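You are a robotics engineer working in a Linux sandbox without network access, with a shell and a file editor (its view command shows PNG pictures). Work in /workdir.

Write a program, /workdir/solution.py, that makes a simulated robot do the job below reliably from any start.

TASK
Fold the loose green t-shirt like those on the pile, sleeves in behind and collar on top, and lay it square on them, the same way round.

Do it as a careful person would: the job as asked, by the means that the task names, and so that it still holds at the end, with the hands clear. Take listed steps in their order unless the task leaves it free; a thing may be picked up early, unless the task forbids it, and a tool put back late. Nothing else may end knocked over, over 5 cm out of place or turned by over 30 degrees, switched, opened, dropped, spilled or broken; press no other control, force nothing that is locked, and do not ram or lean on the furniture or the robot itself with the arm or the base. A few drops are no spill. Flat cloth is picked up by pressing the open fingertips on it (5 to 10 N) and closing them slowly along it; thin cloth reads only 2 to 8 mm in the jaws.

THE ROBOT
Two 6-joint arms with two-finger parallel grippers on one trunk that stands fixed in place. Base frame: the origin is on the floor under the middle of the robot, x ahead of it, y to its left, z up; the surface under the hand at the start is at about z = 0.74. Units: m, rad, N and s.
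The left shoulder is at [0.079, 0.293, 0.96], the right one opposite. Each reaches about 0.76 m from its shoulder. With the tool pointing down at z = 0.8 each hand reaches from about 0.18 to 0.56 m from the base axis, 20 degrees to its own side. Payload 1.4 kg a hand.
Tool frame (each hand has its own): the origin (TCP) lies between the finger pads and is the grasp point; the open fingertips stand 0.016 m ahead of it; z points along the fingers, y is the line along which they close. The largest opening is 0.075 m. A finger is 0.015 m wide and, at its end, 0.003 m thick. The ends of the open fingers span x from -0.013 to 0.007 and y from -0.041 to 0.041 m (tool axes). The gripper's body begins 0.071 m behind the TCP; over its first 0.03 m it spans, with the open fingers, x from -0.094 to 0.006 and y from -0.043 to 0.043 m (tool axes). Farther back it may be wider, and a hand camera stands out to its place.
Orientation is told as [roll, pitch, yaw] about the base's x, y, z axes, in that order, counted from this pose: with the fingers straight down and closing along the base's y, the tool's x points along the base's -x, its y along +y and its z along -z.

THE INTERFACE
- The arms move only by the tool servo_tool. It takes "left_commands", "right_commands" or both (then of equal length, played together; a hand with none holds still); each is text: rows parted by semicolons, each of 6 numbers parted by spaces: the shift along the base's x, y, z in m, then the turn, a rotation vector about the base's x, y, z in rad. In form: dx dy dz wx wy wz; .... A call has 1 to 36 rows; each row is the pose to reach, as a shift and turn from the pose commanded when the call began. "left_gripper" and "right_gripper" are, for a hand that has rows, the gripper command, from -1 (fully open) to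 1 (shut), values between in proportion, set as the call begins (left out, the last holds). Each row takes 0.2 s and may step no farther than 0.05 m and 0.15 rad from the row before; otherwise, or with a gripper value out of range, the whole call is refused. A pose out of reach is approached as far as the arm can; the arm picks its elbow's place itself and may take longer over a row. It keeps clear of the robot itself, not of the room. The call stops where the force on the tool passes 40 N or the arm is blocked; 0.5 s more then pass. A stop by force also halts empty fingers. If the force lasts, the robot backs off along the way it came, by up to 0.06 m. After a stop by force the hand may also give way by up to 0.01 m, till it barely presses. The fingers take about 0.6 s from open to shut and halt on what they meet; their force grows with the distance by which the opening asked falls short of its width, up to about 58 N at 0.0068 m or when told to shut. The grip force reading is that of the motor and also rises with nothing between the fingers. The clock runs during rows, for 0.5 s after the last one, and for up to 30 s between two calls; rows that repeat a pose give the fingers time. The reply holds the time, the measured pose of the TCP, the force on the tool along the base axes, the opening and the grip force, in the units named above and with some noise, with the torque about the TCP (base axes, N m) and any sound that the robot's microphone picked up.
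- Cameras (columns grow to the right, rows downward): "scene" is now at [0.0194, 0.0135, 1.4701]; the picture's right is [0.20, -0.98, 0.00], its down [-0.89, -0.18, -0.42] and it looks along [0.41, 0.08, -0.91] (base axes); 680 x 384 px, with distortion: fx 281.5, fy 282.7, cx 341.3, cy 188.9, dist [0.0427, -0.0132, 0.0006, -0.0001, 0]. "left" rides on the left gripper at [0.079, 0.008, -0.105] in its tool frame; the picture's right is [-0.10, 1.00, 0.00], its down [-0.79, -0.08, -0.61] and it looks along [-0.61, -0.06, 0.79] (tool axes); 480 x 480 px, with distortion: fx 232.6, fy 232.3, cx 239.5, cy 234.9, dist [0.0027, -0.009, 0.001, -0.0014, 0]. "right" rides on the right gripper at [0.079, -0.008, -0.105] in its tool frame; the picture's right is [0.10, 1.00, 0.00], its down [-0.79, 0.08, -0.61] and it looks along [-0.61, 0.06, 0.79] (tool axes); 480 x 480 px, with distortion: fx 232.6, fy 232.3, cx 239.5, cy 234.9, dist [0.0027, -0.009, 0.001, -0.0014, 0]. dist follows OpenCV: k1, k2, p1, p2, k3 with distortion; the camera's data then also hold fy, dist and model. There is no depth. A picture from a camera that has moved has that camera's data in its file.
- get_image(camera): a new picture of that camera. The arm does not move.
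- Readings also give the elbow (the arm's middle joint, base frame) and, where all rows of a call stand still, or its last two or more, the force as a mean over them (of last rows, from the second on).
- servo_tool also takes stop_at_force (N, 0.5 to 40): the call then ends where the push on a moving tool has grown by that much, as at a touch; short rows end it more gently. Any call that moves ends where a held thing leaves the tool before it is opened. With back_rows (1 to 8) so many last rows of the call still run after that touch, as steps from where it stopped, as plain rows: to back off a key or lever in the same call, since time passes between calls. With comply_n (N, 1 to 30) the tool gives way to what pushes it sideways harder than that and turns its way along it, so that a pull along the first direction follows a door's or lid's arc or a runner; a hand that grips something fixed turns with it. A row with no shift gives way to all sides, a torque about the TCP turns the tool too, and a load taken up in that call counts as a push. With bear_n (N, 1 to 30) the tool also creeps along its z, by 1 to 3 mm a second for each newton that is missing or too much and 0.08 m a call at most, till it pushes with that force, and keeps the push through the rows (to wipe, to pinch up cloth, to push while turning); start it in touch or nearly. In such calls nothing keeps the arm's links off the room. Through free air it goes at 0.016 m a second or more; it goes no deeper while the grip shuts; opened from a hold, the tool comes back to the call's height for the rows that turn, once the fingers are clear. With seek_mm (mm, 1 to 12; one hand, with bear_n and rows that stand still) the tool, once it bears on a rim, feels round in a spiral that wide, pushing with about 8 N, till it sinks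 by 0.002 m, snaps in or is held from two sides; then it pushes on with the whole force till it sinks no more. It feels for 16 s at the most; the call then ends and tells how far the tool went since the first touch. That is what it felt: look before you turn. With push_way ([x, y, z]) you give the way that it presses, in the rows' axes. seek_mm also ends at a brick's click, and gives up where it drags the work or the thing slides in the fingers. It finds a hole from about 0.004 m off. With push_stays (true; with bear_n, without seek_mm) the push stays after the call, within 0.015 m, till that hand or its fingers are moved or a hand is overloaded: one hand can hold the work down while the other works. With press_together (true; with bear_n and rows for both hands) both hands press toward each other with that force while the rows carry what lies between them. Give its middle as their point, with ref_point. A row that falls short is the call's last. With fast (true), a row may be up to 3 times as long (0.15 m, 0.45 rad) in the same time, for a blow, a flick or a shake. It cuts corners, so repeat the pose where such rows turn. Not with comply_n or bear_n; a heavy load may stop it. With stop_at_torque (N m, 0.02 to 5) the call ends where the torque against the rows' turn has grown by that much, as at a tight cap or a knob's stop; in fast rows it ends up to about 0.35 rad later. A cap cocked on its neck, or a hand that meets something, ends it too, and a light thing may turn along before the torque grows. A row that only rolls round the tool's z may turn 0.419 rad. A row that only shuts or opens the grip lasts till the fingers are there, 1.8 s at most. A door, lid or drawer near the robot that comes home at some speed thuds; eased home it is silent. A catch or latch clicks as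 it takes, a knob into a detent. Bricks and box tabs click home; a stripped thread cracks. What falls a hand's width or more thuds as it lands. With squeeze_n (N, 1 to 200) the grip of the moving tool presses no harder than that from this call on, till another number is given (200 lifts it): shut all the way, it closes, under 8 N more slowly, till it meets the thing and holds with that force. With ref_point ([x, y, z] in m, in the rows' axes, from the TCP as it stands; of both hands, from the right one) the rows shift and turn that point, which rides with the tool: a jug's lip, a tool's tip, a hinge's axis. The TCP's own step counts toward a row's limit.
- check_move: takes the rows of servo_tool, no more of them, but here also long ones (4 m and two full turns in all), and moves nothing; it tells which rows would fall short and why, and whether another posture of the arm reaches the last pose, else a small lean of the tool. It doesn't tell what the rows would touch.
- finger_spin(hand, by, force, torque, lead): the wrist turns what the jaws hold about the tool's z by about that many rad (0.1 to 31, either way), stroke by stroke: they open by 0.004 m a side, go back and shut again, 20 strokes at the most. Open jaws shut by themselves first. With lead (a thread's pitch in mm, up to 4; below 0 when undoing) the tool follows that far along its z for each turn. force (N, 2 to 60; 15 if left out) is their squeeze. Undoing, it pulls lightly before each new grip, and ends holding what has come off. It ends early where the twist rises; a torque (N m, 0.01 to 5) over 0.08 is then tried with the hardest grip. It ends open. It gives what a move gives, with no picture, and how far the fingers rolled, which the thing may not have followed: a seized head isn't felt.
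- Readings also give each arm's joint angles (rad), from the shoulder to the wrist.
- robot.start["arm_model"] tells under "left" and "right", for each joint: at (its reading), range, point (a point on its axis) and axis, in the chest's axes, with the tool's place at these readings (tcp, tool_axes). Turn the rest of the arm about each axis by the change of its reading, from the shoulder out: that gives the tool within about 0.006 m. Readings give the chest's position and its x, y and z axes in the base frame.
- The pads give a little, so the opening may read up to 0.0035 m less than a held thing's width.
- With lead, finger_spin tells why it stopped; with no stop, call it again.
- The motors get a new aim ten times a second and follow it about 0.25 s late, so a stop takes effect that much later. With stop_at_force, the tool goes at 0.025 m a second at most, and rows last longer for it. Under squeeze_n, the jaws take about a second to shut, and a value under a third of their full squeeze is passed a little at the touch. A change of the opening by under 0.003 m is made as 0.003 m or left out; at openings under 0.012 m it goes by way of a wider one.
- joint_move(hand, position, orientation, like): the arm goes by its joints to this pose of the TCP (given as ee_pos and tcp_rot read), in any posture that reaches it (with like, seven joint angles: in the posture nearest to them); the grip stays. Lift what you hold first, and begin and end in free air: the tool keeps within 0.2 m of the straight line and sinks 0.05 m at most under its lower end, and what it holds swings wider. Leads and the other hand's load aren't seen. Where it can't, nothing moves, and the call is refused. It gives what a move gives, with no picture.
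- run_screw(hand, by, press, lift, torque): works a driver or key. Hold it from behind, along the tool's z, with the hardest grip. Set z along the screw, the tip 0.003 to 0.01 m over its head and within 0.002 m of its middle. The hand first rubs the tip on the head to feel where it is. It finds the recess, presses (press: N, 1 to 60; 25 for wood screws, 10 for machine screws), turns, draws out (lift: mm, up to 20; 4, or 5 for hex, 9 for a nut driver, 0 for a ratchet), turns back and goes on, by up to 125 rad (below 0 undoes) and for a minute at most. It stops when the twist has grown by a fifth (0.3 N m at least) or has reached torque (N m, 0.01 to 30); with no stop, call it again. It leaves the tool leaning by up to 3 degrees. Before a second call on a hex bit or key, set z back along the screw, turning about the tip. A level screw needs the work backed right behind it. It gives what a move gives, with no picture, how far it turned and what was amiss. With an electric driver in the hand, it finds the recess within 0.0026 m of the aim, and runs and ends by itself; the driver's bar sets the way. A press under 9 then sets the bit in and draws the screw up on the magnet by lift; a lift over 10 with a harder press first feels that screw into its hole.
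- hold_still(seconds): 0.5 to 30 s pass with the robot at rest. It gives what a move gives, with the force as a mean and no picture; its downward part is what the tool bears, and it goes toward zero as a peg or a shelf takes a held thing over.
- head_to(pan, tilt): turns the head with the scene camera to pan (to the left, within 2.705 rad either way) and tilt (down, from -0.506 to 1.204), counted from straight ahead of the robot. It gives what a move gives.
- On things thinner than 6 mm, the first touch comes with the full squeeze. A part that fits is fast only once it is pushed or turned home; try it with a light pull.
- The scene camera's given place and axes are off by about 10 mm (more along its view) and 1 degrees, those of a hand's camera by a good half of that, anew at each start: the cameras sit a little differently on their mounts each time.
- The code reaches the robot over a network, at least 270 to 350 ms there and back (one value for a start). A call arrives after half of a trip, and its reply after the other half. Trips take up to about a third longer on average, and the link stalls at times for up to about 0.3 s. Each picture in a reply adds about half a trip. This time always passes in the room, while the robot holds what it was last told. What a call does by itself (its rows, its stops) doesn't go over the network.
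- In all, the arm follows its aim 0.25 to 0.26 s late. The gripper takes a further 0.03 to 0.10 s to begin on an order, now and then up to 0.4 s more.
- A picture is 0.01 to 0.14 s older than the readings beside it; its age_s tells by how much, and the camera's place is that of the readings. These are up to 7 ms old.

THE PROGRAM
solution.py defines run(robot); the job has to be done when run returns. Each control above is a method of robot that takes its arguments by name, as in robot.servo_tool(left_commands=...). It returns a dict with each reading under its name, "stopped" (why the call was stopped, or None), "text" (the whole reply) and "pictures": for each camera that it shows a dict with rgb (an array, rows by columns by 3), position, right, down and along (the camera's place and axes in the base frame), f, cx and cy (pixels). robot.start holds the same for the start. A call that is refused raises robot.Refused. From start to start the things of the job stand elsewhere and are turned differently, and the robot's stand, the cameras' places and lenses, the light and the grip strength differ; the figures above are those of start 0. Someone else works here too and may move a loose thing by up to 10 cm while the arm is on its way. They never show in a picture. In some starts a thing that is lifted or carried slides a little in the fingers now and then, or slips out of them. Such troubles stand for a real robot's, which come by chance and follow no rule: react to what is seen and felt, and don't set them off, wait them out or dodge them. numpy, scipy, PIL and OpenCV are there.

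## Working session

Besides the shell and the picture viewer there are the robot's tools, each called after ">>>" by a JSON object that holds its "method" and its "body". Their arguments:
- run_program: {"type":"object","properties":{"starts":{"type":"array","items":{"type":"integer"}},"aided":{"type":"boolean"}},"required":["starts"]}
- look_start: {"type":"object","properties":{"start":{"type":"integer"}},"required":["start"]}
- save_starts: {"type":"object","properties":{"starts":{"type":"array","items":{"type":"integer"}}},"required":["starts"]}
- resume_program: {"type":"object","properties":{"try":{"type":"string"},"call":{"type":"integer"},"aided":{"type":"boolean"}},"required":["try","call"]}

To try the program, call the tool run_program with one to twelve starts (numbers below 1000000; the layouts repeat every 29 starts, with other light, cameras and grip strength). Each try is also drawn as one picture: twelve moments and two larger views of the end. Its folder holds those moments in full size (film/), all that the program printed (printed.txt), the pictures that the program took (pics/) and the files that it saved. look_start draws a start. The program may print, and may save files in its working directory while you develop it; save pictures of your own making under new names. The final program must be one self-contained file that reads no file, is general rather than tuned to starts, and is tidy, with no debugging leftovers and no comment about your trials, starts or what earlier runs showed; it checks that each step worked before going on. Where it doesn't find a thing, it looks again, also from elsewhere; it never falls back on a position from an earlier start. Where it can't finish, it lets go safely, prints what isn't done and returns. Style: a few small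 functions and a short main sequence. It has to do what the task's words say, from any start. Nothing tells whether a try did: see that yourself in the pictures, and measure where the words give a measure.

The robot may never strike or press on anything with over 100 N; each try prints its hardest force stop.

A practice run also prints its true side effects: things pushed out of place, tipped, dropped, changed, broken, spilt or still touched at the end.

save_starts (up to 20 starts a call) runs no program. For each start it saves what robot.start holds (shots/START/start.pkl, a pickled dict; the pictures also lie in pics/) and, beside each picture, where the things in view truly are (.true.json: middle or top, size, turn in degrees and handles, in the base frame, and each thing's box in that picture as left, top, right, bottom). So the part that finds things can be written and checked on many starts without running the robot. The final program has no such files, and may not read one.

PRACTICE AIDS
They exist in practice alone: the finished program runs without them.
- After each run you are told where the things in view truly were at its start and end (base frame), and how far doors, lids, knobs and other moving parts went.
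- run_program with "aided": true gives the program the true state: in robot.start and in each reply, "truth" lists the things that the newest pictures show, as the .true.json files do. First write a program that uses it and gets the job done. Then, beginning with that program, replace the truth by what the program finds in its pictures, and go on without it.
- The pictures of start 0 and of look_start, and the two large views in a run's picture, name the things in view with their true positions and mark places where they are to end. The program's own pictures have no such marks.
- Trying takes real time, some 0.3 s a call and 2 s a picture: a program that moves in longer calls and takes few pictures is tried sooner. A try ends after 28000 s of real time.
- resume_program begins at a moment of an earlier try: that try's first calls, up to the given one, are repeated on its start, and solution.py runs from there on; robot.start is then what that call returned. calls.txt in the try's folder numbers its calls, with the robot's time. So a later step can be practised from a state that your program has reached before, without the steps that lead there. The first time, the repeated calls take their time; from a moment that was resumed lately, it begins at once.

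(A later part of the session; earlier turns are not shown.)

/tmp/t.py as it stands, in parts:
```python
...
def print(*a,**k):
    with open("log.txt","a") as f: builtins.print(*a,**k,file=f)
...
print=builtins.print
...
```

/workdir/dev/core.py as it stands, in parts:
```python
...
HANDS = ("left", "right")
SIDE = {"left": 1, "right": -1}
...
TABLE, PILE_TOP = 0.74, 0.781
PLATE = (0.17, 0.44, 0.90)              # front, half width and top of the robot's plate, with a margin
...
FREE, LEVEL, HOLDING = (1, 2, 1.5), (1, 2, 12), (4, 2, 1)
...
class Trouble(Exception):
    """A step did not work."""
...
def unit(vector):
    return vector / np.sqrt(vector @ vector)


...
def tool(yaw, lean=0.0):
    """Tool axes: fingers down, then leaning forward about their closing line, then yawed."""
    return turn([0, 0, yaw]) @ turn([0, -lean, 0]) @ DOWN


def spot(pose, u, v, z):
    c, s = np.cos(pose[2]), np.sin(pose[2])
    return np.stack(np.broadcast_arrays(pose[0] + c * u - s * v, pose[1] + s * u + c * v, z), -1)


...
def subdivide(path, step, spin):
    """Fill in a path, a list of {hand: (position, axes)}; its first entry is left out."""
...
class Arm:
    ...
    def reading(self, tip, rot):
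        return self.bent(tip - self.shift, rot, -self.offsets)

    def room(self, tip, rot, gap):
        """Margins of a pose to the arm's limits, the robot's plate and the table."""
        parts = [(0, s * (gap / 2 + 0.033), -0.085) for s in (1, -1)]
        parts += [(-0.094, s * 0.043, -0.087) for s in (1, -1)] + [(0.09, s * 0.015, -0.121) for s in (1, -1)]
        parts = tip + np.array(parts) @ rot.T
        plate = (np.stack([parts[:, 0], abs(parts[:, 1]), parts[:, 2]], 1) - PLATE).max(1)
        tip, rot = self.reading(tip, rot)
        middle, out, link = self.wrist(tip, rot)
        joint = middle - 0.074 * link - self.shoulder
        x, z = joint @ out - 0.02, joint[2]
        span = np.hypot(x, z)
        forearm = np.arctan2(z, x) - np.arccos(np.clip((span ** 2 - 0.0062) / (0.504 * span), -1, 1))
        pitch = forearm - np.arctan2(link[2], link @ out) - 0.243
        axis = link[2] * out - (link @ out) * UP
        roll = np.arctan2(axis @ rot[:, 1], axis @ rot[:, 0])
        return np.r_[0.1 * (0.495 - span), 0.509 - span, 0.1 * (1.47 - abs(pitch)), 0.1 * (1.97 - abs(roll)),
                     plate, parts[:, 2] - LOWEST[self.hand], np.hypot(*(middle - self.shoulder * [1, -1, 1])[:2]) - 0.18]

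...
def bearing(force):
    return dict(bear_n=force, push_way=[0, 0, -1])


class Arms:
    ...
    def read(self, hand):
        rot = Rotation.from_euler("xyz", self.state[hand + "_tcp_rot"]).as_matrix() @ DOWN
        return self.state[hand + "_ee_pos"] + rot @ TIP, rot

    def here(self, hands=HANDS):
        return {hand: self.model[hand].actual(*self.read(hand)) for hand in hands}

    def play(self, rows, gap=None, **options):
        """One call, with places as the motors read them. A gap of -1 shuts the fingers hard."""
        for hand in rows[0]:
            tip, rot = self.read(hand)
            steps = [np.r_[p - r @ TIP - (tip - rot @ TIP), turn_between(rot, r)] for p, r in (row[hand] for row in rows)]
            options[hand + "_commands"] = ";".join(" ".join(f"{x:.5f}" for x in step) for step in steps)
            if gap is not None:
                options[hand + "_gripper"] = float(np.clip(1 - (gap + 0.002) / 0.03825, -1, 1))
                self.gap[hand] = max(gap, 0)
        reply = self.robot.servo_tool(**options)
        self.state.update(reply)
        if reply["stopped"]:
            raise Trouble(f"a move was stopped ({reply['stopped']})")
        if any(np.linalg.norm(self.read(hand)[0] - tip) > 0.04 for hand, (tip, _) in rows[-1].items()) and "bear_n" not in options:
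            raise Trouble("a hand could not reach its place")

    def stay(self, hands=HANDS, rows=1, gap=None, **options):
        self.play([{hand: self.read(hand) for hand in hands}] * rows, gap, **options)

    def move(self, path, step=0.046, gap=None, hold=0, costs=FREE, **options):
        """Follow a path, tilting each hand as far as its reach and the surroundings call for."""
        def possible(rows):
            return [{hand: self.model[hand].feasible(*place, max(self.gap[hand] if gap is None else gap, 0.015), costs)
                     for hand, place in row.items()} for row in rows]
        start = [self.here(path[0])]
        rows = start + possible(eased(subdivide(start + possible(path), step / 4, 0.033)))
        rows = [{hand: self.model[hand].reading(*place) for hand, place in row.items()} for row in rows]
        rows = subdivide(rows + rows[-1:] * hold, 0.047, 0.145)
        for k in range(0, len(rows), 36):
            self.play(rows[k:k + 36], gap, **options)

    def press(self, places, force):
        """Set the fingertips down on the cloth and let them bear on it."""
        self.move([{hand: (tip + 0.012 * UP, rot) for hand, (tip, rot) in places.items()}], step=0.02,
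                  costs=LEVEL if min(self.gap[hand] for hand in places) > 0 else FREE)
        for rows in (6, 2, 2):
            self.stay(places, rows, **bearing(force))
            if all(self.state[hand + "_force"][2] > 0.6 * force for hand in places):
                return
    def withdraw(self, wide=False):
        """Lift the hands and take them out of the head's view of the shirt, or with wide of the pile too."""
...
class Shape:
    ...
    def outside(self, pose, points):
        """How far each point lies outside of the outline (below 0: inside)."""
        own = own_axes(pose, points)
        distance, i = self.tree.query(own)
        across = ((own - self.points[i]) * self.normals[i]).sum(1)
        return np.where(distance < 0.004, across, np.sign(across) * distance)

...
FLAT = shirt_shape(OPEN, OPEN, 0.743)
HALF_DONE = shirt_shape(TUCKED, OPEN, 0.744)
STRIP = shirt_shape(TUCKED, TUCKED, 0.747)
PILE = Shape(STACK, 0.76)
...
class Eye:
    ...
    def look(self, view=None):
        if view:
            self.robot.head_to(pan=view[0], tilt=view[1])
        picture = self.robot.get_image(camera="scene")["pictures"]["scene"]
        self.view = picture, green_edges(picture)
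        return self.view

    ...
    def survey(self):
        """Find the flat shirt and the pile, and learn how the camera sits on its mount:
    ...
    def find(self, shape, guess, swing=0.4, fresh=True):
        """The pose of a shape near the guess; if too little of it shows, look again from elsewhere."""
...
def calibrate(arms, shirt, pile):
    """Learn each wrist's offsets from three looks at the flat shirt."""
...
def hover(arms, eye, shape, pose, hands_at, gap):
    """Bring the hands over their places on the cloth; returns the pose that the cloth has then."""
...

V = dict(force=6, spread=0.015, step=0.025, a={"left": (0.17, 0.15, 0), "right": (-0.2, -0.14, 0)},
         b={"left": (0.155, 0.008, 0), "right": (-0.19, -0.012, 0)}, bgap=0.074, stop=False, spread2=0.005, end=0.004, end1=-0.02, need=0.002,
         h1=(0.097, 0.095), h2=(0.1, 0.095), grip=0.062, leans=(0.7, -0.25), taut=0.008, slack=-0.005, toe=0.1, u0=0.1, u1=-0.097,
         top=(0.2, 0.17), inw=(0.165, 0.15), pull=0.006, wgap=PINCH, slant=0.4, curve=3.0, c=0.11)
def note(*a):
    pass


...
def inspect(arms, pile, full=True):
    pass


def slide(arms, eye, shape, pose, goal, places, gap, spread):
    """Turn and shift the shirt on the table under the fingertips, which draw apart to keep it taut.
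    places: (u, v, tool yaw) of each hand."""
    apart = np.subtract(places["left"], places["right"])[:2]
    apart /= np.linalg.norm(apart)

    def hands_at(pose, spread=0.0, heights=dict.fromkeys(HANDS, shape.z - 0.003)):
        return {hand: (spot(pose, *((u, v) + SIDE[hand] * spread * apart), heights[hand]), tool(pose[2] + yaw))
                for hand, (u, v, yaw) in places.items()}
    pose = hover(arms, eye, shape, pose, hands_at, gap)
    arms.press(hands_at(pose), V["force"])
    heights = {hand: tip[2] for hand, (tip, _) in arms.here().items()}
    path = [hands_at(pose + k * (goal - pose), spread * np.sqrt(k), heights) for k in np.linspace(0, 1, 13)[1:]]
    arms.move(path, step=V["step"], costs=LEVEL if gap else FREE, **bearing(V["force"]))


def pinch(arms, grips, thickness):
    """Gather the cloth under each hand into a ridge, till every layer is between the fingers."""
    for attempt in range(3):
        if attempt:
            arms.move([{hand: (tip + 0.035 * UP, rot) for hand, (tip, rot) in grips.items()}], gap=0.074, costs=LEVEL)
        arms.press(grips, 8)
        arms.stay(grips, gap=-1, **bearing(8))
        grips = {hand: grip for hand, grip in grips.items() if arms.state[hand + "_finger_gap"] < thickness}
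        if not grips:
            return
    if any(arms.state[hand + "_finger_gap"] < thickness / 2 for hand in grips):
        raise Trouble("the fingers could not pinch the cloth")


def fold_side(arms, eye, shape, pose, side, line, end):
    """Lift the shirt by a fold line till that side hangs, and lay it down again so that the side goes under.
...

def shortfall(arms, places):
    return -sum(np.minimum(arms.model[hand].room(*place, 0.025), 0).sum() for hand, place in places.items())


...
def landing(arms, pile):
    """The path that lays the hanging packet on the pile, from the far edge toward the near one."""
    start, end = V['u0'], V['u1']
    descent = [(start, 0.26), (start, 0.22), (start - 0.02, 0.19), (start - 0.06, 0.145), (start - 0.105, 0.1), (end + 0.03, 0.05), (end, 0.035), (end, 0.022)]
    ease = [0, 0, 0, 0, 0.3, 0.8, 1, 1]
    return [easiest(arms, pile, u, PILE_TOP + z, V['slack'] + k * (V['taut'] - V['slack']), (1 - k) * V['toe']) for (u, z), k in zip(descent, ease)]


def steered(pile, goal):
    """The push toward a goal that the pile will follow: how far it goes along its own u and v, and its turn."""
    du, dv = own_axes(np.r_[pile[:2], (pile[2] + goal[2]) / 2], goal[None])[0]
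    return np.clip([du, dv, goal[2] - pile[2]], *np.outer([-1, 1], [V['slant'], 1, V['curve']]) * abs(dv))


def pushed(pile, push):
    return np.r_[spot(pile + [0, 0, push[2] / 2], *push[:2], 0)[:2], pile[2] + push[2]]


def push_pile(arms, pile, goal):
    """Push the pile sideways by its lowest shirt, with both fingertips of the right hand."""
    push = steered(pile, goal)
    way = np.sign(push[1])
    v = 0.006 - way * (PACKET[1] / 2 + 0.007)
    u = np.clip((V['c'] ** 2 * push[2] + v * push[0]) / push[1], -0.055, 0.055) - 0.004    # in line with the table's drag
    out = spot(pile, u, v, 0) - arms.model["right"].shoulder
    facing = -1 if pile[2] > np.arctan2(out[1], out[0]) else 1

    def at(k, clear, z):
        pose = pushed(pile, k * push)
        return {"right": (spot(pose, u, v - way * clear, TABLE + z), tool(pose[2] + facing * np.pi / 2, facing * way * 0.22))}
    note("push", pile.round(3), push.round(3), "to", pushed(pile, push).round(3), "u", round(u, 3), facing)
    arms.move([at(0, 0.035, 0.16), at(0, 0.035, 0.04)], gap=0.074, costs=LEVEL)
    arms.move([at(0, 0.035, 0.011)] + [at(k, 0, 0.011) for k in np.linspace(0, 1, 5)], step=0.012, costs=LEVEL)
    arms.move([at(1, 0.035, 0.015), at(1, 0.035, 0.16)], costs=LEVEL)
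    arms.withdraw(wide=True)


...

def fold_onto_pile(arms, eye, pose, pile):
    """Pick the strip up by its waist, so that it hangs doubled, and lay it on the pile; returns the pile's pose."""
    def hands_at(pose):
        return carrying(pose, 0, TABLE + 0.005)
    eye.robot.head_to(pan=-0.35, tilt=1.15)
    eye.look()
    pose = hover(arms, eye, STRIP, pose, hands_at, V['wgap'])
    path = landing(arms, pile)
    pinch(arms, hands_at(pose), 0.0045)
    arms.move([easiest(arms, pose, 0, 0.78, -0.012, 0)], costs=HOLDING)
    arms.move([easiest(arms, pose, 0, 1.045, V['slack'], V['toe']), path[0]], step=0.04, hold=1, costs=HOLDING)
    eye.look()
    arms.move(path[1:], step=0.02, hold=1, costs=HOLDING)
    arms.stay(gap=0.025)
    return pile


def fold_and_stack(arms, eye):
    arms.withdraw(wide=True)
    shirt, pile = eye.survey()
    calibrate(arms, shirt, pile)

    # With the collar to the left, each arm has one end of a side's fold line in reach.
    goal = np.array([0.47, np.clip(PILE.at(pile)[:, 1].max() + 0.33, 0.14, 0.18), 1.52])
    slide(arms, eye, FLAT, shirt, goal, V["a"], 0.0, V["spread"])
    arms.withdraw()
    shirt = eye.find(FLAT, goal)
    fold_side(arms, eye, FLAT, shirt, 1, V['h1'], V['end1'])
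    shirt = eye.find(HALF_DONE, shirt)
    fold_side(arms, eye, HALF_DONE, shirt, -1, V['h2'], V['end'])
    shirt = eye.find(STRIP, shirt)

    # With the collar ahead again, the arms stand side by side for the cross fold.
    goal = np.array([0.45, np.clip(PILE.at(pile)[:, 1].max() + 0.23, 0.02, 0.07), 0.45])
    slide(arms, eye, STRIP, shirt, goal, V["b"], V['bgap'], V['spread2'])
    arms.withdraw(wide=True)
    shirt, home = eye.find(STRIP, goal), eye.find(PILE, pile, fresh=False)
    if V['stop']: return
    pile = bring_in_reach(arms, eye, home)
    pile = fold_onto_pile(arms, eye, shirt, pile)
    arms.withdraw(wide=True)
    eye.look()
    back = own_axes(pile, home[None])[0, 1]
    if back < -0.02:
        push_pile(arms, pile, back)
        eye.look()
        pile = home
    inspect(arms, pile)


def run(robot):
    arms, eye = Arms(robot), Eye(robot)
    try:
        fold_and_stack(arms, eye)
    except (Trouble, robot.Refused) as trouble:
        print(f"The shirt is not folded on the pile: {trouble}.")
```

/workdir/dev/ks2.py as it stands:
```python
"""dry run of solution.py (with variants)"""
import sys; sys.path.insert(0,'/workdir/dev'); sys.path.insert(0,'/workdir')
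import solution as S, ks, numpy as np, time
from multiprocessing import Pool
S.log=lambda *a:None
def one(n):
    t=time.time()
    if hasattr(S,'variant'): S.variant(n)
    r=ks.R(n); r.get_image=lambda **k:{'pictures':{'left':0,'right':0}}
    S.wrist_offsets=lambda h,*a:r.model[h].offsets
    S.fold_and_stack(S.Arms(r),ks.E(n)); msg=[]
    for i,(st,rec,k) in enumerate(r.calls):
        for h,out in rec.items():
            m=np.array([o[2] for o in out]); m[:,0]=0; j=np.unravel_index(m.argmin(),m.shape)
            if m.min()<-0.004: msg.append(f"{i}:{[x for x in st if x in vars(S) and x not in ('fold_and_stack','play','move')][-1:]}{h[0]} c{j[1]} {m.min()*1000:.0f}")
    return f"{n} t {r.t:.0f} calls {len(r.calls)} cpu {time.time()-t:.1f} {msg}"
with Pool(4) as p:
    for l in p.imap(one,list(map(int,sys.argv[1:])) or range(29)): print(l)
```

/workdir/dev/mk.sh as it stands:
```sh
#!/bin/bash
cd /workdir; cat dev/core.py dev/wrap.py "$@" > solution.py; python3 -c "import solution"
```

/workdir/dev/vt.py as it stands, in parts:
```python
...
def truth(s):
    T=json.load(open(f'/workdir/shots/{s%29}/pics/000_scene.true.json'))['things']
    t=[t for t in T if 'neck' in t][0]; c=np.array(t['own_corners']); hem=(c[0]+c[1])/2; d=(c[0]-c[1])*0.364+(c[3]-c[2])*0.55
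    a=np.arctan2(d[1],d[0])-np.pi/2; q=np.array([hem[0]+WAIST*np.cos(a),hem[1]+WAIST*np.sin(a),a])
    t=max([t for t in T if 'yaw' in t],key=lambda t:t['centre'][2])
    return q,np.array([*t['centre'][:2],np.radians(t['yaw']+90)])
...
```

```bash
cd /workdir; grep MAP runs/032_start18/log.txt | cut -c1-200
```

```text
MAP -0.12 0 1 0.1 [np.float64(0.24)] right hand would fall short: row 14, 15, 16, 17, 18, 19 (row 14: the arm would meet the robot's body; short by 0.008 m and 0.0 rad; no clear posture reaches the la
MAP -0.12 0 1 0.3 [np.float64(0.24)] right hand would fall short: row 14, 15, 16, 17, 18, 19 (row 14: the arm would meet the robot's body; short by 0.008 m and 0.0 rad; no clear posture reaches the la
MAP -0.12 0 -1 0.1 [np.float64(0.36)] right hand would fall short: row 2, 3, 4, 5, 6, 7, 8, 9, 10, 11, 12, 13, 14, 15, 16, 17, 18, 19 (row 2: joint 6 at its end (1 is at the shoulder); short by 0.023 
MAP -0.12 0 -1 0.3 [np.float64(0.36)] right hand would fall short: row 1, 2, 3, 4, 5, 6, 7, 8, 9, 10, 11, 12, 13, 14, 15, 16, 17, 18, 19 (row 1: joint 6 at its end (1 is at the shoulder); short by 0.0
MAP -0.12 0.35 1 0.1 [np.float64(0.24)] right hand would fall short: row 11, 12, 13, 14, 15, 16, 17, 18, 19 (row 11: the arm would meet the robot's body; short by 0.008 m and 0.0 rad; no clear posture
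MAP -0.12 0.35 1 0.3 [np.float64(0.25)] right hand would fall short: row 11, 12, 13, 14, 15, 16, 17, 18, 19 (row 11: the arm would meet the robot's body; short by 0.013 m and 0.0 rad; no clear posture
MAP -0.12 0.35 -1 0.1 [np.float64(0.23)] right hand would fall short: row 14, 15, 16, 17, 18, 19 (row 14: the arm would meet the robot's body; short by 0.007 m and 0.0 rad; no clear posture reaches th
MAP -0.12 0.35 -1 0.3 [np.float64(0.27)] right hand would fall short: row 13, 14, 15, 16, 17, 18, 19 (row 13: joint 6 at its end (1 is at the shoulder); short by 0.012 m and 0.0 rad; no clear posture 
MAP -0.12 0.6 1 0.1 [np.float64(0.26)] right hand would fall short: row 9, 10, 11, 12, 13, 14, 15, 16, 17, 18, 19 (row 9: the arm would meet the robot's body; short by 0.004 m and 0.0 rad; no clear po
MAP -0.12 0.6 1 0.3 [np.float64(0.27)] right hand would fall short: row 9, 10, 11, 12, 13, 14, 15, 16, 17, 18, 19 (row 9: the arm would meet the robot's body; short by 0.011 m and 0.0 rad; no clear po
MAP -0.12 0.6 -1 0.1 [np.float64(0.23)] right hand would fall short: row 14, 15, 16, 17, 18, 19 (row 14: the arm would meet the robot's body; short by 0.004 m and 0.0 rad; no clear posture reaches the
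MAP -0.12 0.6 -1 0.3 [np.float64(0.25)] right hand would fall short: row 11, 12, 13, 14, 15, 16, 17, 18, 19 (row 11: the arm would meet the robot's body; short by 0.008 m and 0.0 rad; no clear posture
MAP -0.2 0 1 0.1 [np.float64(0.24)] right hand would fall short: row 14, 15, 16, 17, 18, 19 (row 14: the arm would meet the robot's body; short by 0.008 m and 0.0 rad; no clear posture reaches the las
MAP -0.2 0 1 0.3 [np.float64(0.24)] right hand would fall short: row 14, 15, 16, 17, 18, 19 (row 14: the arm would meet the robot's body; short by 0.008 m and 0.0 rad; no clear posture reaches the las
MAP -0.2 0 -1 0.1 [np.float64(0.24)] right hand would fall short: row 14, 15, 16, 17, 18, 19 (row 14: the arm would meet the robot's body; short by 0.007 m and 0.0 rad; no clear posture reaches the la
MAP -0.2 0 -1 0.3 [np.float64(0.33)] right hand would fall short: row 9, 10, 11, 12, 13, 14, 15, 16, 17, 18, 19 (row 9: joint 6 at its end (1 is at the shoulder); short by 0.009 m and 0.0 rad; no clea
MAP -0.2 0.35 1 0.1 [np.float64(0.24)] right hand would fall short: row 11, 12, 13, 14, 15, 16, 17, 18, 19 (row 11: the arm would meet the robot's body; short by 0.008 m and 0.0 rad; no clear posture 
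MAP -0.2 0.35 1 0.3 [np.float64(0.25)] right hand would fall short: row 11, 12, 13, 14, 15, 16, 17, 18, 19 (row 11: the arm would meet the robot's body; short by 0.013 m and 0.0 rad; no clear posture 
MAP -0.2 0.35 -1 0.1 [np.float64(0.23)] right hand would fall short: row 14, 15, 16, 17, 18, 19 (row 14: the arm would meet the robot's body; short by 0.007 m and 0.0 rad; no clear posture reaches the
MAP -0.2 0.35 -1 0.3 [np.float64(0.24)] right hand would fall short: row 13, 14, 15, 16, 17, 18, 19 (row 13: the arm would meet the robot's body; short by 0.004 m and 0.0 rad; no clear posture reaches
MAP -0.2 0.6 1 0.1 [np.float64(0.26)] right hand would fall short: row 9, 10, 11, 12, 13, 14, 15, 16, 17, 18, 19 (row 9: the arm would meet the robot's body; short by 0.004 m and 0.0 rad; no clear pos
MAP -0.2 0.6 1 0.3 [np.float64(0.27)] right hand would fall short: row 9, 10, 11, 12, 13, 14, 15, 16, 17, 18, 19 (row 9: the arm would meet the robot's body; short by 0.011 m and 0.0 rad; no clear pos
MAP -0.2 0.6 -1 0.1 [np.float64(0.23)] right hand would fall short: row 14, 15, 16, 17, 18, 19 (row 14: the arm would meet the robot's body; short by 0.004 m and 0.0 rad; no clear posture reaches the 
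MAP -0.2 0.6 -1 0.3 [np.float64(0.25)] right hand would fall short: row 11, 12, 13, 14, 15, 16, 17, 18, 19 (row 11: the arm would meet the robot's body; short by 0.008 m and 0.0 rad; no clear posture 
MAP -0.32 0 1 0.1 [np.float64(0.24)] right hand would fall short: row 14, 15, 16, 17, 18, 19 (row 14: the arm would meet the robot's body; short by 0.008 m and 0.0 rad; no clear posture reaches the la
MAP -0.32 0 1 0.3 [np.float64(0.24)] right hand would fall short: row 14, 15, 16, 17, 18, 19 (row 14: the arm would meet the robot's body; short by 0.008 m and 0.0 rad; no clear posture reaches the la
MAP -0.32 0 -1 0.1 [np.float64(0.24)] right hand would fall short: row 14, 15, 16, 17, 18, 19 (row 14: the arm would meet the robot's body; short by 0.007 m and 0.0 rad; no clear posture reaches the l
MAP -0.32 0 -1 0.3 [np.float64(0.24)] right hand would fall short: row 14, 15, 16, 17, 18, 19 (row 14: the arm would meet the robot's body; short by 0.007 m and 0.0 rad; no clear posture reaches the l
MAP -0.32 0.35 1 0.1 [np.float64(0.24)] right hand would fall short: row 11, 12, 13, 14, 15, 16, 17, 18, 19 (row 11: the arm would meet the robot's body; short by 0.008 m and 0.0 rad; no clear posture
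MAP -0.32 0.35 1 0.3 [np.float64(0.25)] right hand would fall short: row 11, 12, 13, 14, 15, 16, 17, 18, 19 (row 11: the arm would meet the robot's body; short by 0.013 m and 0.0 rad; no clear posture
MAP -0.32 0.35 -1 0.1 [np.float64(0.23)] right hand would fall short: row 14, 15, 16, 17, 18, 19 (row 14: the arm would meet the robot's body; short by 0.007 m and 0.0 rad; no clear posture reaches th
MAP -0.32 0.35 -1 0.3 [np.float64(0.24)] right hand would fall short: row 13, 14, 15, 16, 17, 18, 19 (row 13: the arm would meet the robot's body; short by 0.004 m and 0.0 rad; no clear posture reache
MAP -0.32 0.6 1 0.1 [np.float64(0.36)] right hand would fall short: row 9, 10, 11, 12, 13, 14, 15, 16, 17, 18, 19 (row 9: the arm would meet the robot's body; short by 0.004 m and 0.0 rad; no clear po
MAP -0.32 0.6 1 0.3 [np.float64(0.27)] right hand would fall short: row 9, 10, 11, 12, 13, 14, 15, 16, 17, 18, 19 (row 9: the arm would meet the robot's body; short by 0.011 m and 0.0 rad; no clear po
MAP -0.32 0.6 -1 0.1 [np.float64(0.23)] right hand would fall short: row 14, 15, 16, 17, 18, 19 (row 14: the arm would meet the robot's body; short by 0.004 m and 0.0 rad; no clear posture reaches the
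MAP -0.32 0.6 -1 0.3 [np.float64(0.25)] right hand would fall short: row 11, 12, 13, 14, 15, 16, 17, 18, 19 (row 11: the arm would meet the robot's body; short by 0.008 m and 0.0 rad; no clear posture
```

```bash
cd /workdir; python3 dev/wid.py 28 15 23 27 5 16 0 18 13 28 9 19; python3 dev/end.py 28 19 15 23 27 5 16 0 28 9
```

```text
 15  81 0.98 |  96 -104 =200 | 102  -98 =200 | 104 -103 =207 | 104 -106 =210 | 107 -110 =217  neck   12 hem   38  -28 slv  -37   35 top 21
 15  28  1.0 |  96 -152 =248 |  98  -98 =196 | 100  -98 =198 | 102 -102 =204 | 105 -108 =213  neck   10 hem   38  -30 slv  -37   32 top 20
 23  82  1.0 |  97 -101 =198 |  97  -96 =193 |  98  -95 =193 |  98  -99 =196 | 104 -102 =207  neck    1 hem   41  -27 slv  -53   51 top 23
 23  30  1.0 |  96  -99 =195 |  96  -96 =192 |  97  -92 =189 |  97  -97 =194 | 100 -102 =203  neck   -3 hem   43  -26 slv  -51   47 top 23
 27  84 0.98 |  96 -101 =196 |  99  -93 =192 |  94  -95 =189 |  95  -98 =193 | 100 -100 =200  neck   10 hem   40  -35 slv  -44   36 top 32
 27  29 0.99 |  99  -96 =195 |  97  -98 =195 |  92  -93 =186 |  94  -93 =187 |  97  -98 =195  neck    7 hem   43  -36 slv  -41   36 top 32
  5  83  1.0 |  96  -98 =193 |  99  -98 =197 | 100  -99 =199 |  99 -100 =199 |  99 -100 =200  neck    4 hem   43  -31 slv  -58   43 top 25
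  5  29  1.0 |  95  -98 =193 |  98  -98 =196 |  98  -96 =194 |  97  -97 =194 |  97 -100 =197  neck    2 hem   44  -30 slv  -57   42 top 25
 16  82  1.0 |  96 -101 =197 | 100  -98 =199 | 101 -103 =204 | 103 -103 =206 | 103 -104 =207  neck   11 hem   34  -31 slv  -39   40 top 25
 16  29  1.0 |  96  -98 =194 |  98  -97 =195 |  99 -100 =198 | 100  -99 =200 | 101 -104 =205  neck    8 hem   35  -31 slv  -39   39 top 24
  0  85 0.99 |  99 -107 =206 | 100 -101 =202 |  99  -97 =196 |  98  -99 =197 |  97  -97 =195  neck   10 hem   42  -50 slv  -47   43 top 25
  0  29  1.0 | 100 -104 =204 |  98  -99 =197 |  97  -95 =192 |  96  -97 =192 |  94  -97 =191  neck    3 hem   41  -53 slv  -49   40 top 24
 18  83 0.98 |  94  -97 =190 |  99  -96 =195 |  97  -98 =195 |  99 -103 =201 | 105 -100 =205  neck   12 hem   41  -31 slv  -44   42 top 25
 18  29 0.99 |  93  -95 =188 |  97  -95 =193 |  95  -96 =191 |  97 -100 =198 | 102  -98 =199  neck    7 hem   40  -33 slv  -45   39 top 22
 13  84 0.97 | 100 -105 =205 |  99  -96 =195 |  98 -100 =198 |  99  -99 =198 | 102 -102 =204  neck   13 hem   39  -48 slv  -44   29 top 33
 13  29 0.99 |  98 -105 =203 |  98  -96 =194 |  98  -98 =196 |  98  -98 =196 | 100 -102 =202  neck    8 hem   36  -53 slv  -45   25 top 30
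 28  82 0.98 | 102 -103 =205 | 100 -100 =200 |  97 -100 =197 |  96  -99 =196 | 102  -99 =201  neck    9 hem   54  -26 slv  -50   35 top 25
 28  29  1.0 | 101 -102 =204 |  96  -97 =193 |  96  -96 =193 |  96  -96 =192 |  99  -99 =198  neck    3 hem   52  -29 slv  -50   33 top 24
  9  82 0.96 |  97  -96 =193 |  98  -99 =196 |  98  -96 =194 |  99 -101 =200 | 100 -100 =200  neck    2 hem   45  -36 slv  -31   37 top 25
  9  29  1.0 |  97 -154 =251 |  95  -96 =191 |  96  -92 =187 |  97  -97 =194 |  98 -100 =197  neck    1 hem   46  -37 slv  -31   33 top 24
  9  29  1.0 |  97 -153 =250 |  95  -97 =192 |  96  -92 =188 |  97  -97 =194 |  98 -100 =199  neck    1 hem   46  -38 slv  -31   33 top 24
 19  71 0.75 |  98 -116 =214 |  98 -125 =222 |  98 -113 =211 | 103 -103 =206 | 102  -97 =199  neck    7 hem   98  -60 slv  -19   47 top 25
 19  31 0.88 |  94 -115 =210 | 102 -114 =216 | 103 -103 =205 | 101  -98 =200 |  97 -100 =197  neck   -2 hem   69  -50 slv  -13   44 top 24
 19  31  0.9 |  97 -111 =208 | 104 -111 =215 | 104 -101 =205 | 102  -98 =200 |  97  -99 =196  neck   -2 hem   72  -47 slv  -13   44 top 24
 19 c (  -6   10  11) top 36 neck ( 119    8   0) hem ( 103  113 -10) (  85  -30   6) slv  32 | v@-80  115/-100 @0  129/-101 @75  125/-111 far 114
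 15 c ( -10    1  14) top 36 neck ( 111   12   3) hem ( 106   42   7) (  84  -42  10) slv  22 | v@-80  111/-103 @0  124/-112 @75  115/-109 far 114
 23 c (  -6   -3  13) top 37 neck ( 116    6   2) hem ( 109   61   5) (  94  -42  14) slv  -1 | v@-80  122/-111 @0  124/-118 @75  125/-110 far 118
 27 c (  -6    8  15) top 40 neck ( 110   13   2) hem ( 114   99   5) (  89  -29  14) slv  10 | v@-80  112/ -95 @0  124/-101 @75  130/-104 far 110
  5 c (  -7    3  16) top 41 neck ( 114   18   2) hem (  68  101  12) (  81  -34   7) slv -17 | v@-80  119/-105 @0  121/-110 @75  128/-113 far 118
 16 c (  -8    5  15) top 41 neck ( 114    9   2) hem (  85   63  11) (  81  -44  20) slv  17 | v@-80  113/-104 @0  120/-115 @75  124/-114 far 115
  0 c (  -4    4  15) top 44 neck ( 117   28   6) hem ( 127   60   3) (  84  -27  22) slv -31 | v@-80  121/-102 @0  123/ -98 @75  131/ -98 far 122
 28 c (  -9    0  12) top 40 neck ( 115    3   2) hem ( 108   81   6) (  89  -19  16) slv   8 | v@-80  129/-107 @0  131/-112 @75  136/-102 far 118
  9 c (  -8    2  16) top 40 neck ( 115    7   2) hem (  85   83   2) (  86  -42  14) slv -10 | v@-80  111/-100 @0  114/-106 @75  125/-109 far 109
```

View /workdir/dev/m.png

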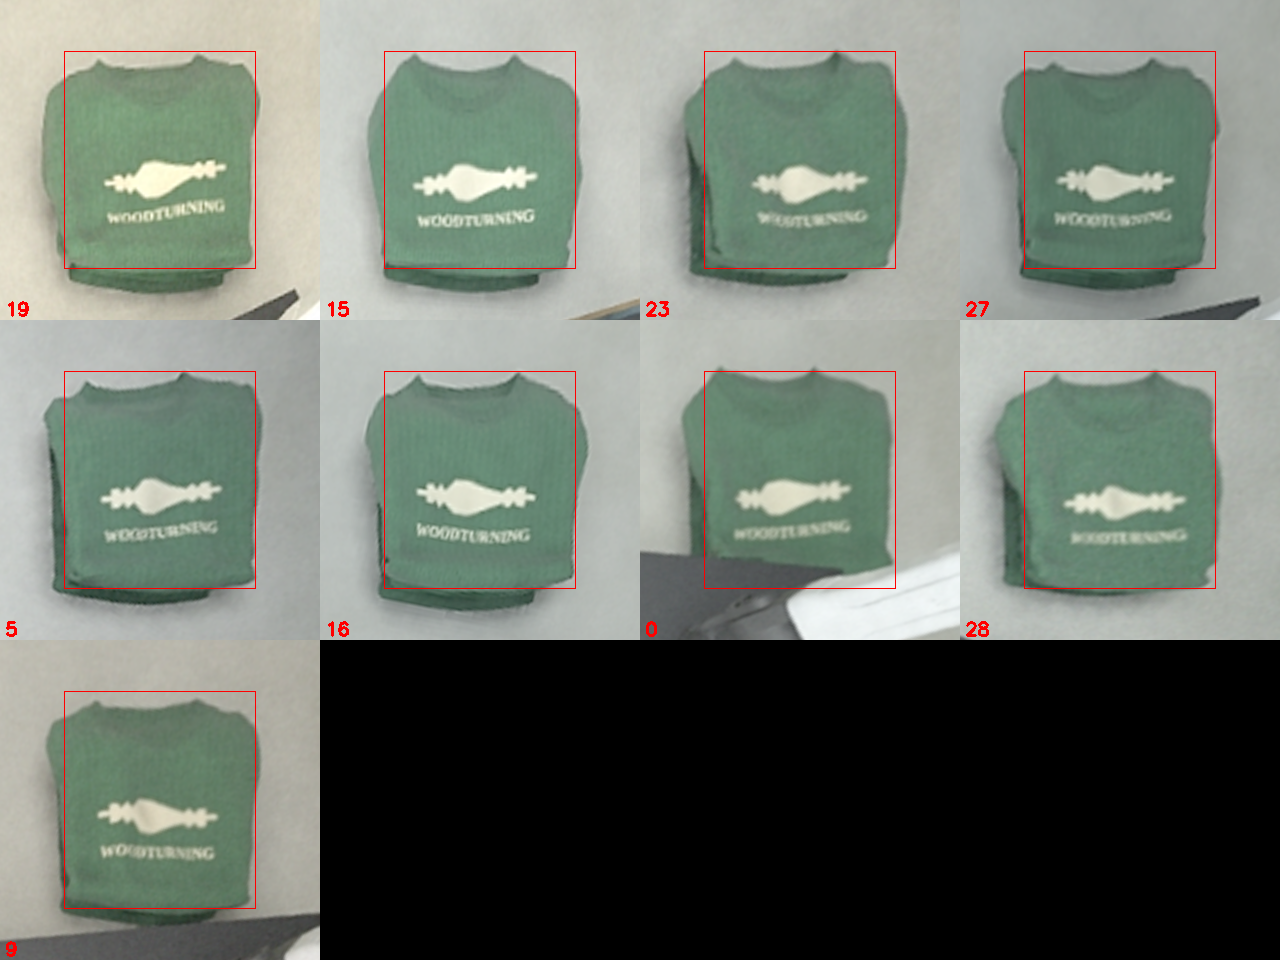

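```bash
cd /workdir; python3 - <<'E'
s=open('dev/core.py').read()
def rep(a,b,n=1):
    global s
    assert s.count(a)>=1,a
    s=s.replace(a,b)
rep("parts += [(-0.094, s * 0.043, -0.087) for s in (1, -1)]","parts += [(-0.094, s * max(0.043, gap / 2 + 0.027), -0.087) for s in (1, -1)]")
a=s.index('def slide('); b=s.index('def pinch(')
s=s[:a]+'''def slide(arms, eye, shape, pose, goal, places, gap, spread, swerve=(0, 0, 0)):
    """Turn and shift the shirt on the table under the fingertips, which draw apart to keep it taut.
    places: (u, v) of each hand. Halfway, the shirt is off the straight way by swerve."""
    apart = unit(np.subtract(*places))

    def hands_at(pose, spread=0.0, heights=dict.fromkeys(HANDS, shape.z - 0.003)):
        return {hand: (spot(pose, *(place + SIDE[hand] * spread * apart), heights[hand]), tool(pose[2]))
                for hand, place in zip(HANDS, places)}
    pose = hover(arms, eye, shape, pose, hands_at, gap)
    arms.press(hands_at(pose), V["force"])
    heights = {hand: tip[2] for hand, (tip, _) in arms.here().items()}
    path = [hands_at(pose + k * (goal - pose) + np.sin(np.pi * k) * np.array(swerve), spread * np.sqrt(k), heights)
            for k in np.linspace(0, 1, 13)]
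    travel = sum(max(np.linalg.norm(a[hand][0] - b[hand][0]) for hand in HANDS) for a, b in zip(path, path[1:]))
    arms.move(path[1:], step=max(travel / 28, V['step']), costs=LEVEL if gap else FREE, **bearing(V["force"]))


def turn_shirt(arms, eye, shirt, pile):
    """Turn the flat shirt's collar to the left, where each arm has one end of a side's fold line in reach."""
    goal = np.array([0.47, np.clip(PILE.at(pile)[:, 1].max() + 0.33, 0.14, 0.18), 1.52])
    for _ in range(3):
        swerve = np.multiply(V['swerve'], goal[2] - shirt[2])
        slide(arms, eye, FLAT, shirt, goal, V["a"], 0.0, V["spread"], swerve)
        arms.withdraw()
        shirt = eye.find(FLAT, goal, swing=0.9)
        if np.all(abs(shirt - goal) < [0.04, 0.05, 0.2]):
            return shirt
    raise Trouble("the shirt does not slide on the table")


'''+s[b:]
rep('''V = dict(force=6, spread=0.015, step=0.025, a={"left": (0.17, 0.15, 0), "right": (-0.2, -0.14, 0)},
         b={"left": (0.155, 0.008, 0), "right": (-0.19, -0.012, 0)},''','''V = dict(force=5, spread=0.015, step=0.014, a=((0.17, 0.15), (-0.2, -0.14)), swerve=(0.01, 0.03, 0), trim=(0.003, -0.006, -0.015),
         b=((0.155, 0.008), (-0.19, -0.012)),''')
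rep("h1=(0.097, 0.095), h2=(0.1, 0.095)","h1=(0.096, 0.095), h2=(0.094, 0.092)")
rep("c=0.11","c=0.12")
rep('''def shortfall(arms, places):
    return -sum(np.minimum(arms.model[hand].room(*place, 0.025), 0).sum() for hand, place in places.items())''','''def shortfall(arms, places, gap=0.025):
    return -sum(np.minimum(arms.model[hand].room(*place, gap), 0).sum() for hand, place in places.items())''')
rep('''    start, end = V['u0'], V['u1']
    descent''','''    start, end = V['u0'], V['u1']
    pile = pushed(pile, np.array(V['trim']))
    descent''')
a=s.index('def push_pile('); b=s.index('def fold_onto_pile(')
s=s[:a]+'''def push_pile(arms, eye, pile, goal):
    """Push the pile sideways by its lowest shirt, with both fingertips of the right hand; returns its new pose."""
    push = steered(pile, goal)
    way = np.sign(push[1])
    u = np.clip((V['c'] ** 2 * push[2] - way * 0.11 * push[0]) / push[1], -0.05, 0.05)    # in line with the table's drag
    side = PILE.points[PILE.points[:, 1] * way < -0.09]
    near, far = np.interp([u - 0.037, u + 0.037], *side[np.argsort(side[:, 0])].T)
    v, slant = (near + far) / 2 + way * 0.003, (far - near) / 0.074

    def at(k, clear, z, facing):
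        pose = pushed(pile, k * push)
        rot = tool(pose[2] + slant + facing * np.pi / 2, facing * way * 0.2)
        return {"right": (spot(pose, u, v - way * (clear + 0.003 * (1 + way * facing)), TABLE + z), rot)}
    facing = min((-way, way), key=lambda f: sum(shortfall(arms, at(k, 0.03, 0.011, f), 0.074) for k in (0, 1)).round(3))
    note("push", pile.round(3), push.round(3), "to", pushed(pile, push).round(3), "u", round(u, 3), facing)
    arms.move([at(0, 0.03, z, facing) for z in (0.16, 0.04)], gap=0.074, costs=LEVEL)
    arms.move([at(0, 0.03, 0.011, facing)] + [at(k, 0, 0.011, facing) for k in np.linspace(0, 1, 5)], step=0.012, costs=LEVEL)
    arms.move([at(1, 0.03, z, facing) for z in (0.015, 0.16)], costs=LEVEL)
    arms.withdraw(wide=True)
    return eye.find(PILE, pushed(pile, push))


def strain(arms, pile):
    return max(shortfall(arms, places) for places in landing(arms, pile))


def within_reach(arms, pile):
    """The pile's pose if both arms reach over all of it, else the nearest such pose to which it can be pushed."""
    if strain(arms, pile) < 0.02:
        return pile
    best = np.clip(pile, [0.34, -1, -0.15], [0.42, 1, 0.1])
    poses = [pushed(pile, steered(pile, best + [0, y, 0])) for y in np.arange(0.05, max(-0.24 - pile[1], 0.06), 0.02)]
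    return min(poses, key=lambda pose: strain(arms, pose) + 0.1 * pose[1])


def bring_in_reach(arms, eye, pile):
    for _ in range(4):
        goal = within_reach(arms, pile)
        if goal is pile:
            return pile
        pile = push_pile(arms, eye, pile, goal)
    raise Trouble("the pile is out of reach")


def put_back(arms, eye, pile, home):
    """Push the pile back to where it stood, but not so close to the robot that the top shirt touches it."""
    home = home + [max(PLATE[0] - 0.002 - PILE.at(home)[:, 0].min(), 0), 0, 0]
    for _ in range(2):
        if steered(pile, home)[1] < -0.02:
            pile = push_pile(arms, eye, pile, home)
    return pile


'''+s[b:]
a=s.index('def fold_and_stack('); b=s.index('def run(robot)')
s=s[:a]+'''def fold_and_stack(arms, eye):
    arms.withdraw(wide=True)
    shirt, pile = eye.survey()
    calibrate(arms, shirt, pile)
    shirt = turn_shirt(arms, eye, shirt, pile)
    fold_side(arms, eye, FLAT, shirt, 1, V['h1'], V['end1'])
    shirt = eye.find(HALF_DONE, shirt)
    fold_side(arms, eye, HALF_DONE, shirt, -1, V['h2'], V['end'])
    shirt = eye.find(STRIP, shirt)

    # With the collar ahead again, the arms stand side by side for the cross fold.
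    goal = np.array([0.45, np.clip(PILE.at(within_reach(arms, pile))[:, 1].max() + 0.23, 0.02, 0.07), 0.45])
    slide(arms, eye, STRIP, shirt, goal, V["b"], V['bgap'], V['spread2'])
    arms.withdraw(wide=True)
    shirt, home = eye.find(STRIP, goal), eye.find(PILE, pile, fresh=False)
    if V['stop']: return
    pile = bring_in_reach(arms, eye, home)
    pile = fold_onto_pile(arms, eye, shirt, pile)
    arms.withdraw(wide=True)
    eye.look()
    pile = put_back(arms, eye, pile, home)
    inspect(arms, pile)


'''+s[b:]
rep('''        rows = [{hand: self.model[hand].reading(*place) for hand, place in row.items()} for row in rows]
        rows = subdivide(rows + rows[-1:] * hold, 0.047, 0.145)
        for k in range(0, len(rows), 36):
            self.play(rows[k:k + 36], gap, **options)
''','''        rows = [{hand: self.model[hand].reading(*place) for hand, place in row.items()} for row in rows]
        rows = subdivide(rows + rows[-1:] * hold, 0.047, 0.145)
        for k in range(0, len(rows), 36):
            self.play(rows[k:k + 36], gap, **options)
        if not options and self.miss(rows[-1]) > 0.025:
            self.play(subdivide([{hand: self.read(hand) for hand in rows[-1]}, rows[-1]], 0.03, 0.145)[:36])
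            if self.miss(rows[-1]) > 0.04:
                raise Trouble("a hand could not reach its place")

    def miss(self, places):
        return max(np.linalg.norm(self.read(hand)[0] - tip) for hand, (tip, _) in places.items())
''')
a=s.index('        if any(np.linalg.norm(self.read(hand)[0] - tip) > 0.04'); b=s.index('\n    def stay(')
s=s[:a]+s[b:]
open('dev/core.py','w').write(s)
E
cat > dev/sweep.py <<'E'
import sys; sys.path.insert(0,'/workdir/dev')
from core import *
import vt
for n in range(29):
    shirt,pile=vt.truth(n); goal = np.array([0.47, np.clip(PILE.at(pile)[:, 1].max() + 0.33, 0.14, 0.18), 1.52]); row=f'{n:2} {shirt[0]:.2f} {shirt[1]:5.2f} {np.degrees(shirt[2]):3.0f}'
    for sw in ((0,0,0),(0.01,0.03,0),(0.015,0.04,0)):
        P=[FLAT.at(shirt+k*(goal-shirt)+np.sin(np.pi*k)*np.array(sw)*(goal[2]-shirt[2]),3) for k in np.linspace(0,1,31)]
        row+=' | %4.0f near %3.0f'%(min(PILE.outside(pile,p).min() for p in P)*1000,min(p[:,0].min() for p in P)*1000)
    print(row,'start %3.0f'%(PILE.outside(pile,P[0]).min()*1000))
E
python3 dev/sweep.py; dev/mk.sh; python3 dev/ks2.py
```

```text
 0 0.44  0.04   3 |   86 near 144 |  126 near 157 |  138 near 163 start 149
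 1 0.54  0.14   4 |   48 near 197 |   88 near 197 |  101 near 197 start 150
 2 0.47  0.17  10 |   34 near 161 |   74 near 172 |   82 near 177 start 155
 3 0.44  0.16   3 |   76 near 142 |  114 near 155 |  126 near 161 start 144
 4 0.50 -0.02   2 |  104 near 181 |  119 near 196 |  119 near 197 start 119
 5 0.54  0.17 -10 |   63 near 197 |  106 near 197 |  106 near 197 start 157
 6 0.47  0.03  13 |   39 near 166 |   69 near 177 |   77 near 181 start  87
 7 0.54  0.08   4 |   22 near 197 |   65 near 197 |   80 near 197 start 109
 8 0.46  0.05  -2 |   76 near 156 |  111 near 171 |  111 near 178 start 111
 9 0.45  0.07   6 |   -3 near 153 |   37 near 164 |   44 near 170 start  46
10 0.48  0.09  10 |    1 near 170 |   40 near 182 |   53 near 188 start  83
11 0.47  0.07   5 |   44 near 167 |   84 near 180 |   95 near 186 start 110
12 0.51  0.16   8 |   31 near 186 |   69 near 197 |   81 near 197 start 113
13 0.46 -0.05  12 |   55 near 159 |   64 near 169 |   64 near 173 start  64
14 0.46 -0.07   3 |  142 near 156 |  161 near 169 |  161 near 176 start 161
15 0.49  0.07   5 |    8 near 176 |   37 near 189 |   44 near 196 start  56
16 0.49  0.10   8 |  101 near 177 |  139 near 190 |  148 near 196 start 164
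17 0.54  0.08   7 |   11 near 197 |   50 near 197 |   58 near 197 start  60
18 0.44  0.04   1 |   93 near 148 |  134 near 161 |  146 near 168 start 158
19 0.44  0.07   2 |   91 near 147 |  129 near 160 |  141 near 166 start 157
20 0.46  0.14   9 |   72 near 157 |  112 near 168 |  123 near 173 start 142
21 0.46  0.13  11 |   17 near 156 |   52 near 166 |   63 near 171 start  93
22 0.43  0.08  -6 |   61 near 143 |   99 near 158 |   99 near 166 start  99
23 0.50  0.07   7 |  121 near 184 |  158 near 197 |  171 near 197 start 171
24 0.48  0.10   7 |   67 near 171 |  108 near 184 |  122 near 190 start 146
25 0.44  0.08   4 |  104 near 142 |  147 near 154 |  159 near 159 start 167
26 0.45  0.10  13 |   59 near 148 |   91 near 157 |  101 near 161 start 125
27 0.45  0.09   6 |   59 near 152 |   93 near 163 |   99 near 169 start 112
28 0.44  0.06   4 |  100 near 146 |  142 near 159 |  143 near 164 start 143
0 t 157 calls 48 cpu 4.5 []
1 t 128 calls 40 cpu 2.8 []
2 t 129 calls 40 cpu 2.4 []
3 t 128 calls 40 cpu 3.0 []
4 t 160 calls 48 cpu 5.2 []
5 t 130 calls 40 cpu 2.4 []
6 t 157 calls 48 cpu 4.5 []
7 t 128 calls 40 cpu 2.6 []
8 t 157 calls 48 cpu 4.2 []
9 t 129 calls 40 cpu 2.4 []
10 t 127 calls 40 cpu 2.7 []
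11 t 154 calls 48 cpu 3.8 []
12 t 128 calls 40 cpu 2.6 []
13 t 158 calls 48 cpu 5.9 []
14 t 163 calls 48 cpu 6.0 []
15 t 129 calls 40 cpu 2.7 []
16 t 157 calls 48 cpu 5.7 []
17 t 127 calls 40 cpu 2.6 []
18 t 152 calls 48 cpu 5.0 []
19 t 160 calls 48 cpu 4.4 []
20 t 157 calls 48 cpu 3.6 []
21 t 127 calls 40 cpu 3.0 []
22 t 128 calls 40 cpu 2.8 []
23 t 164 calls 48 cpu 5.1 []
24 t 127 calls 40 cpu 2.8 []
25 t 128 calls 40 cpu 2.9 []
26 t 152 calls 48 cpu 3.5 []
27 t 128 calls 40 cpu 2.7 []
28 t 160 calls 48 cpu 3.4 []
```

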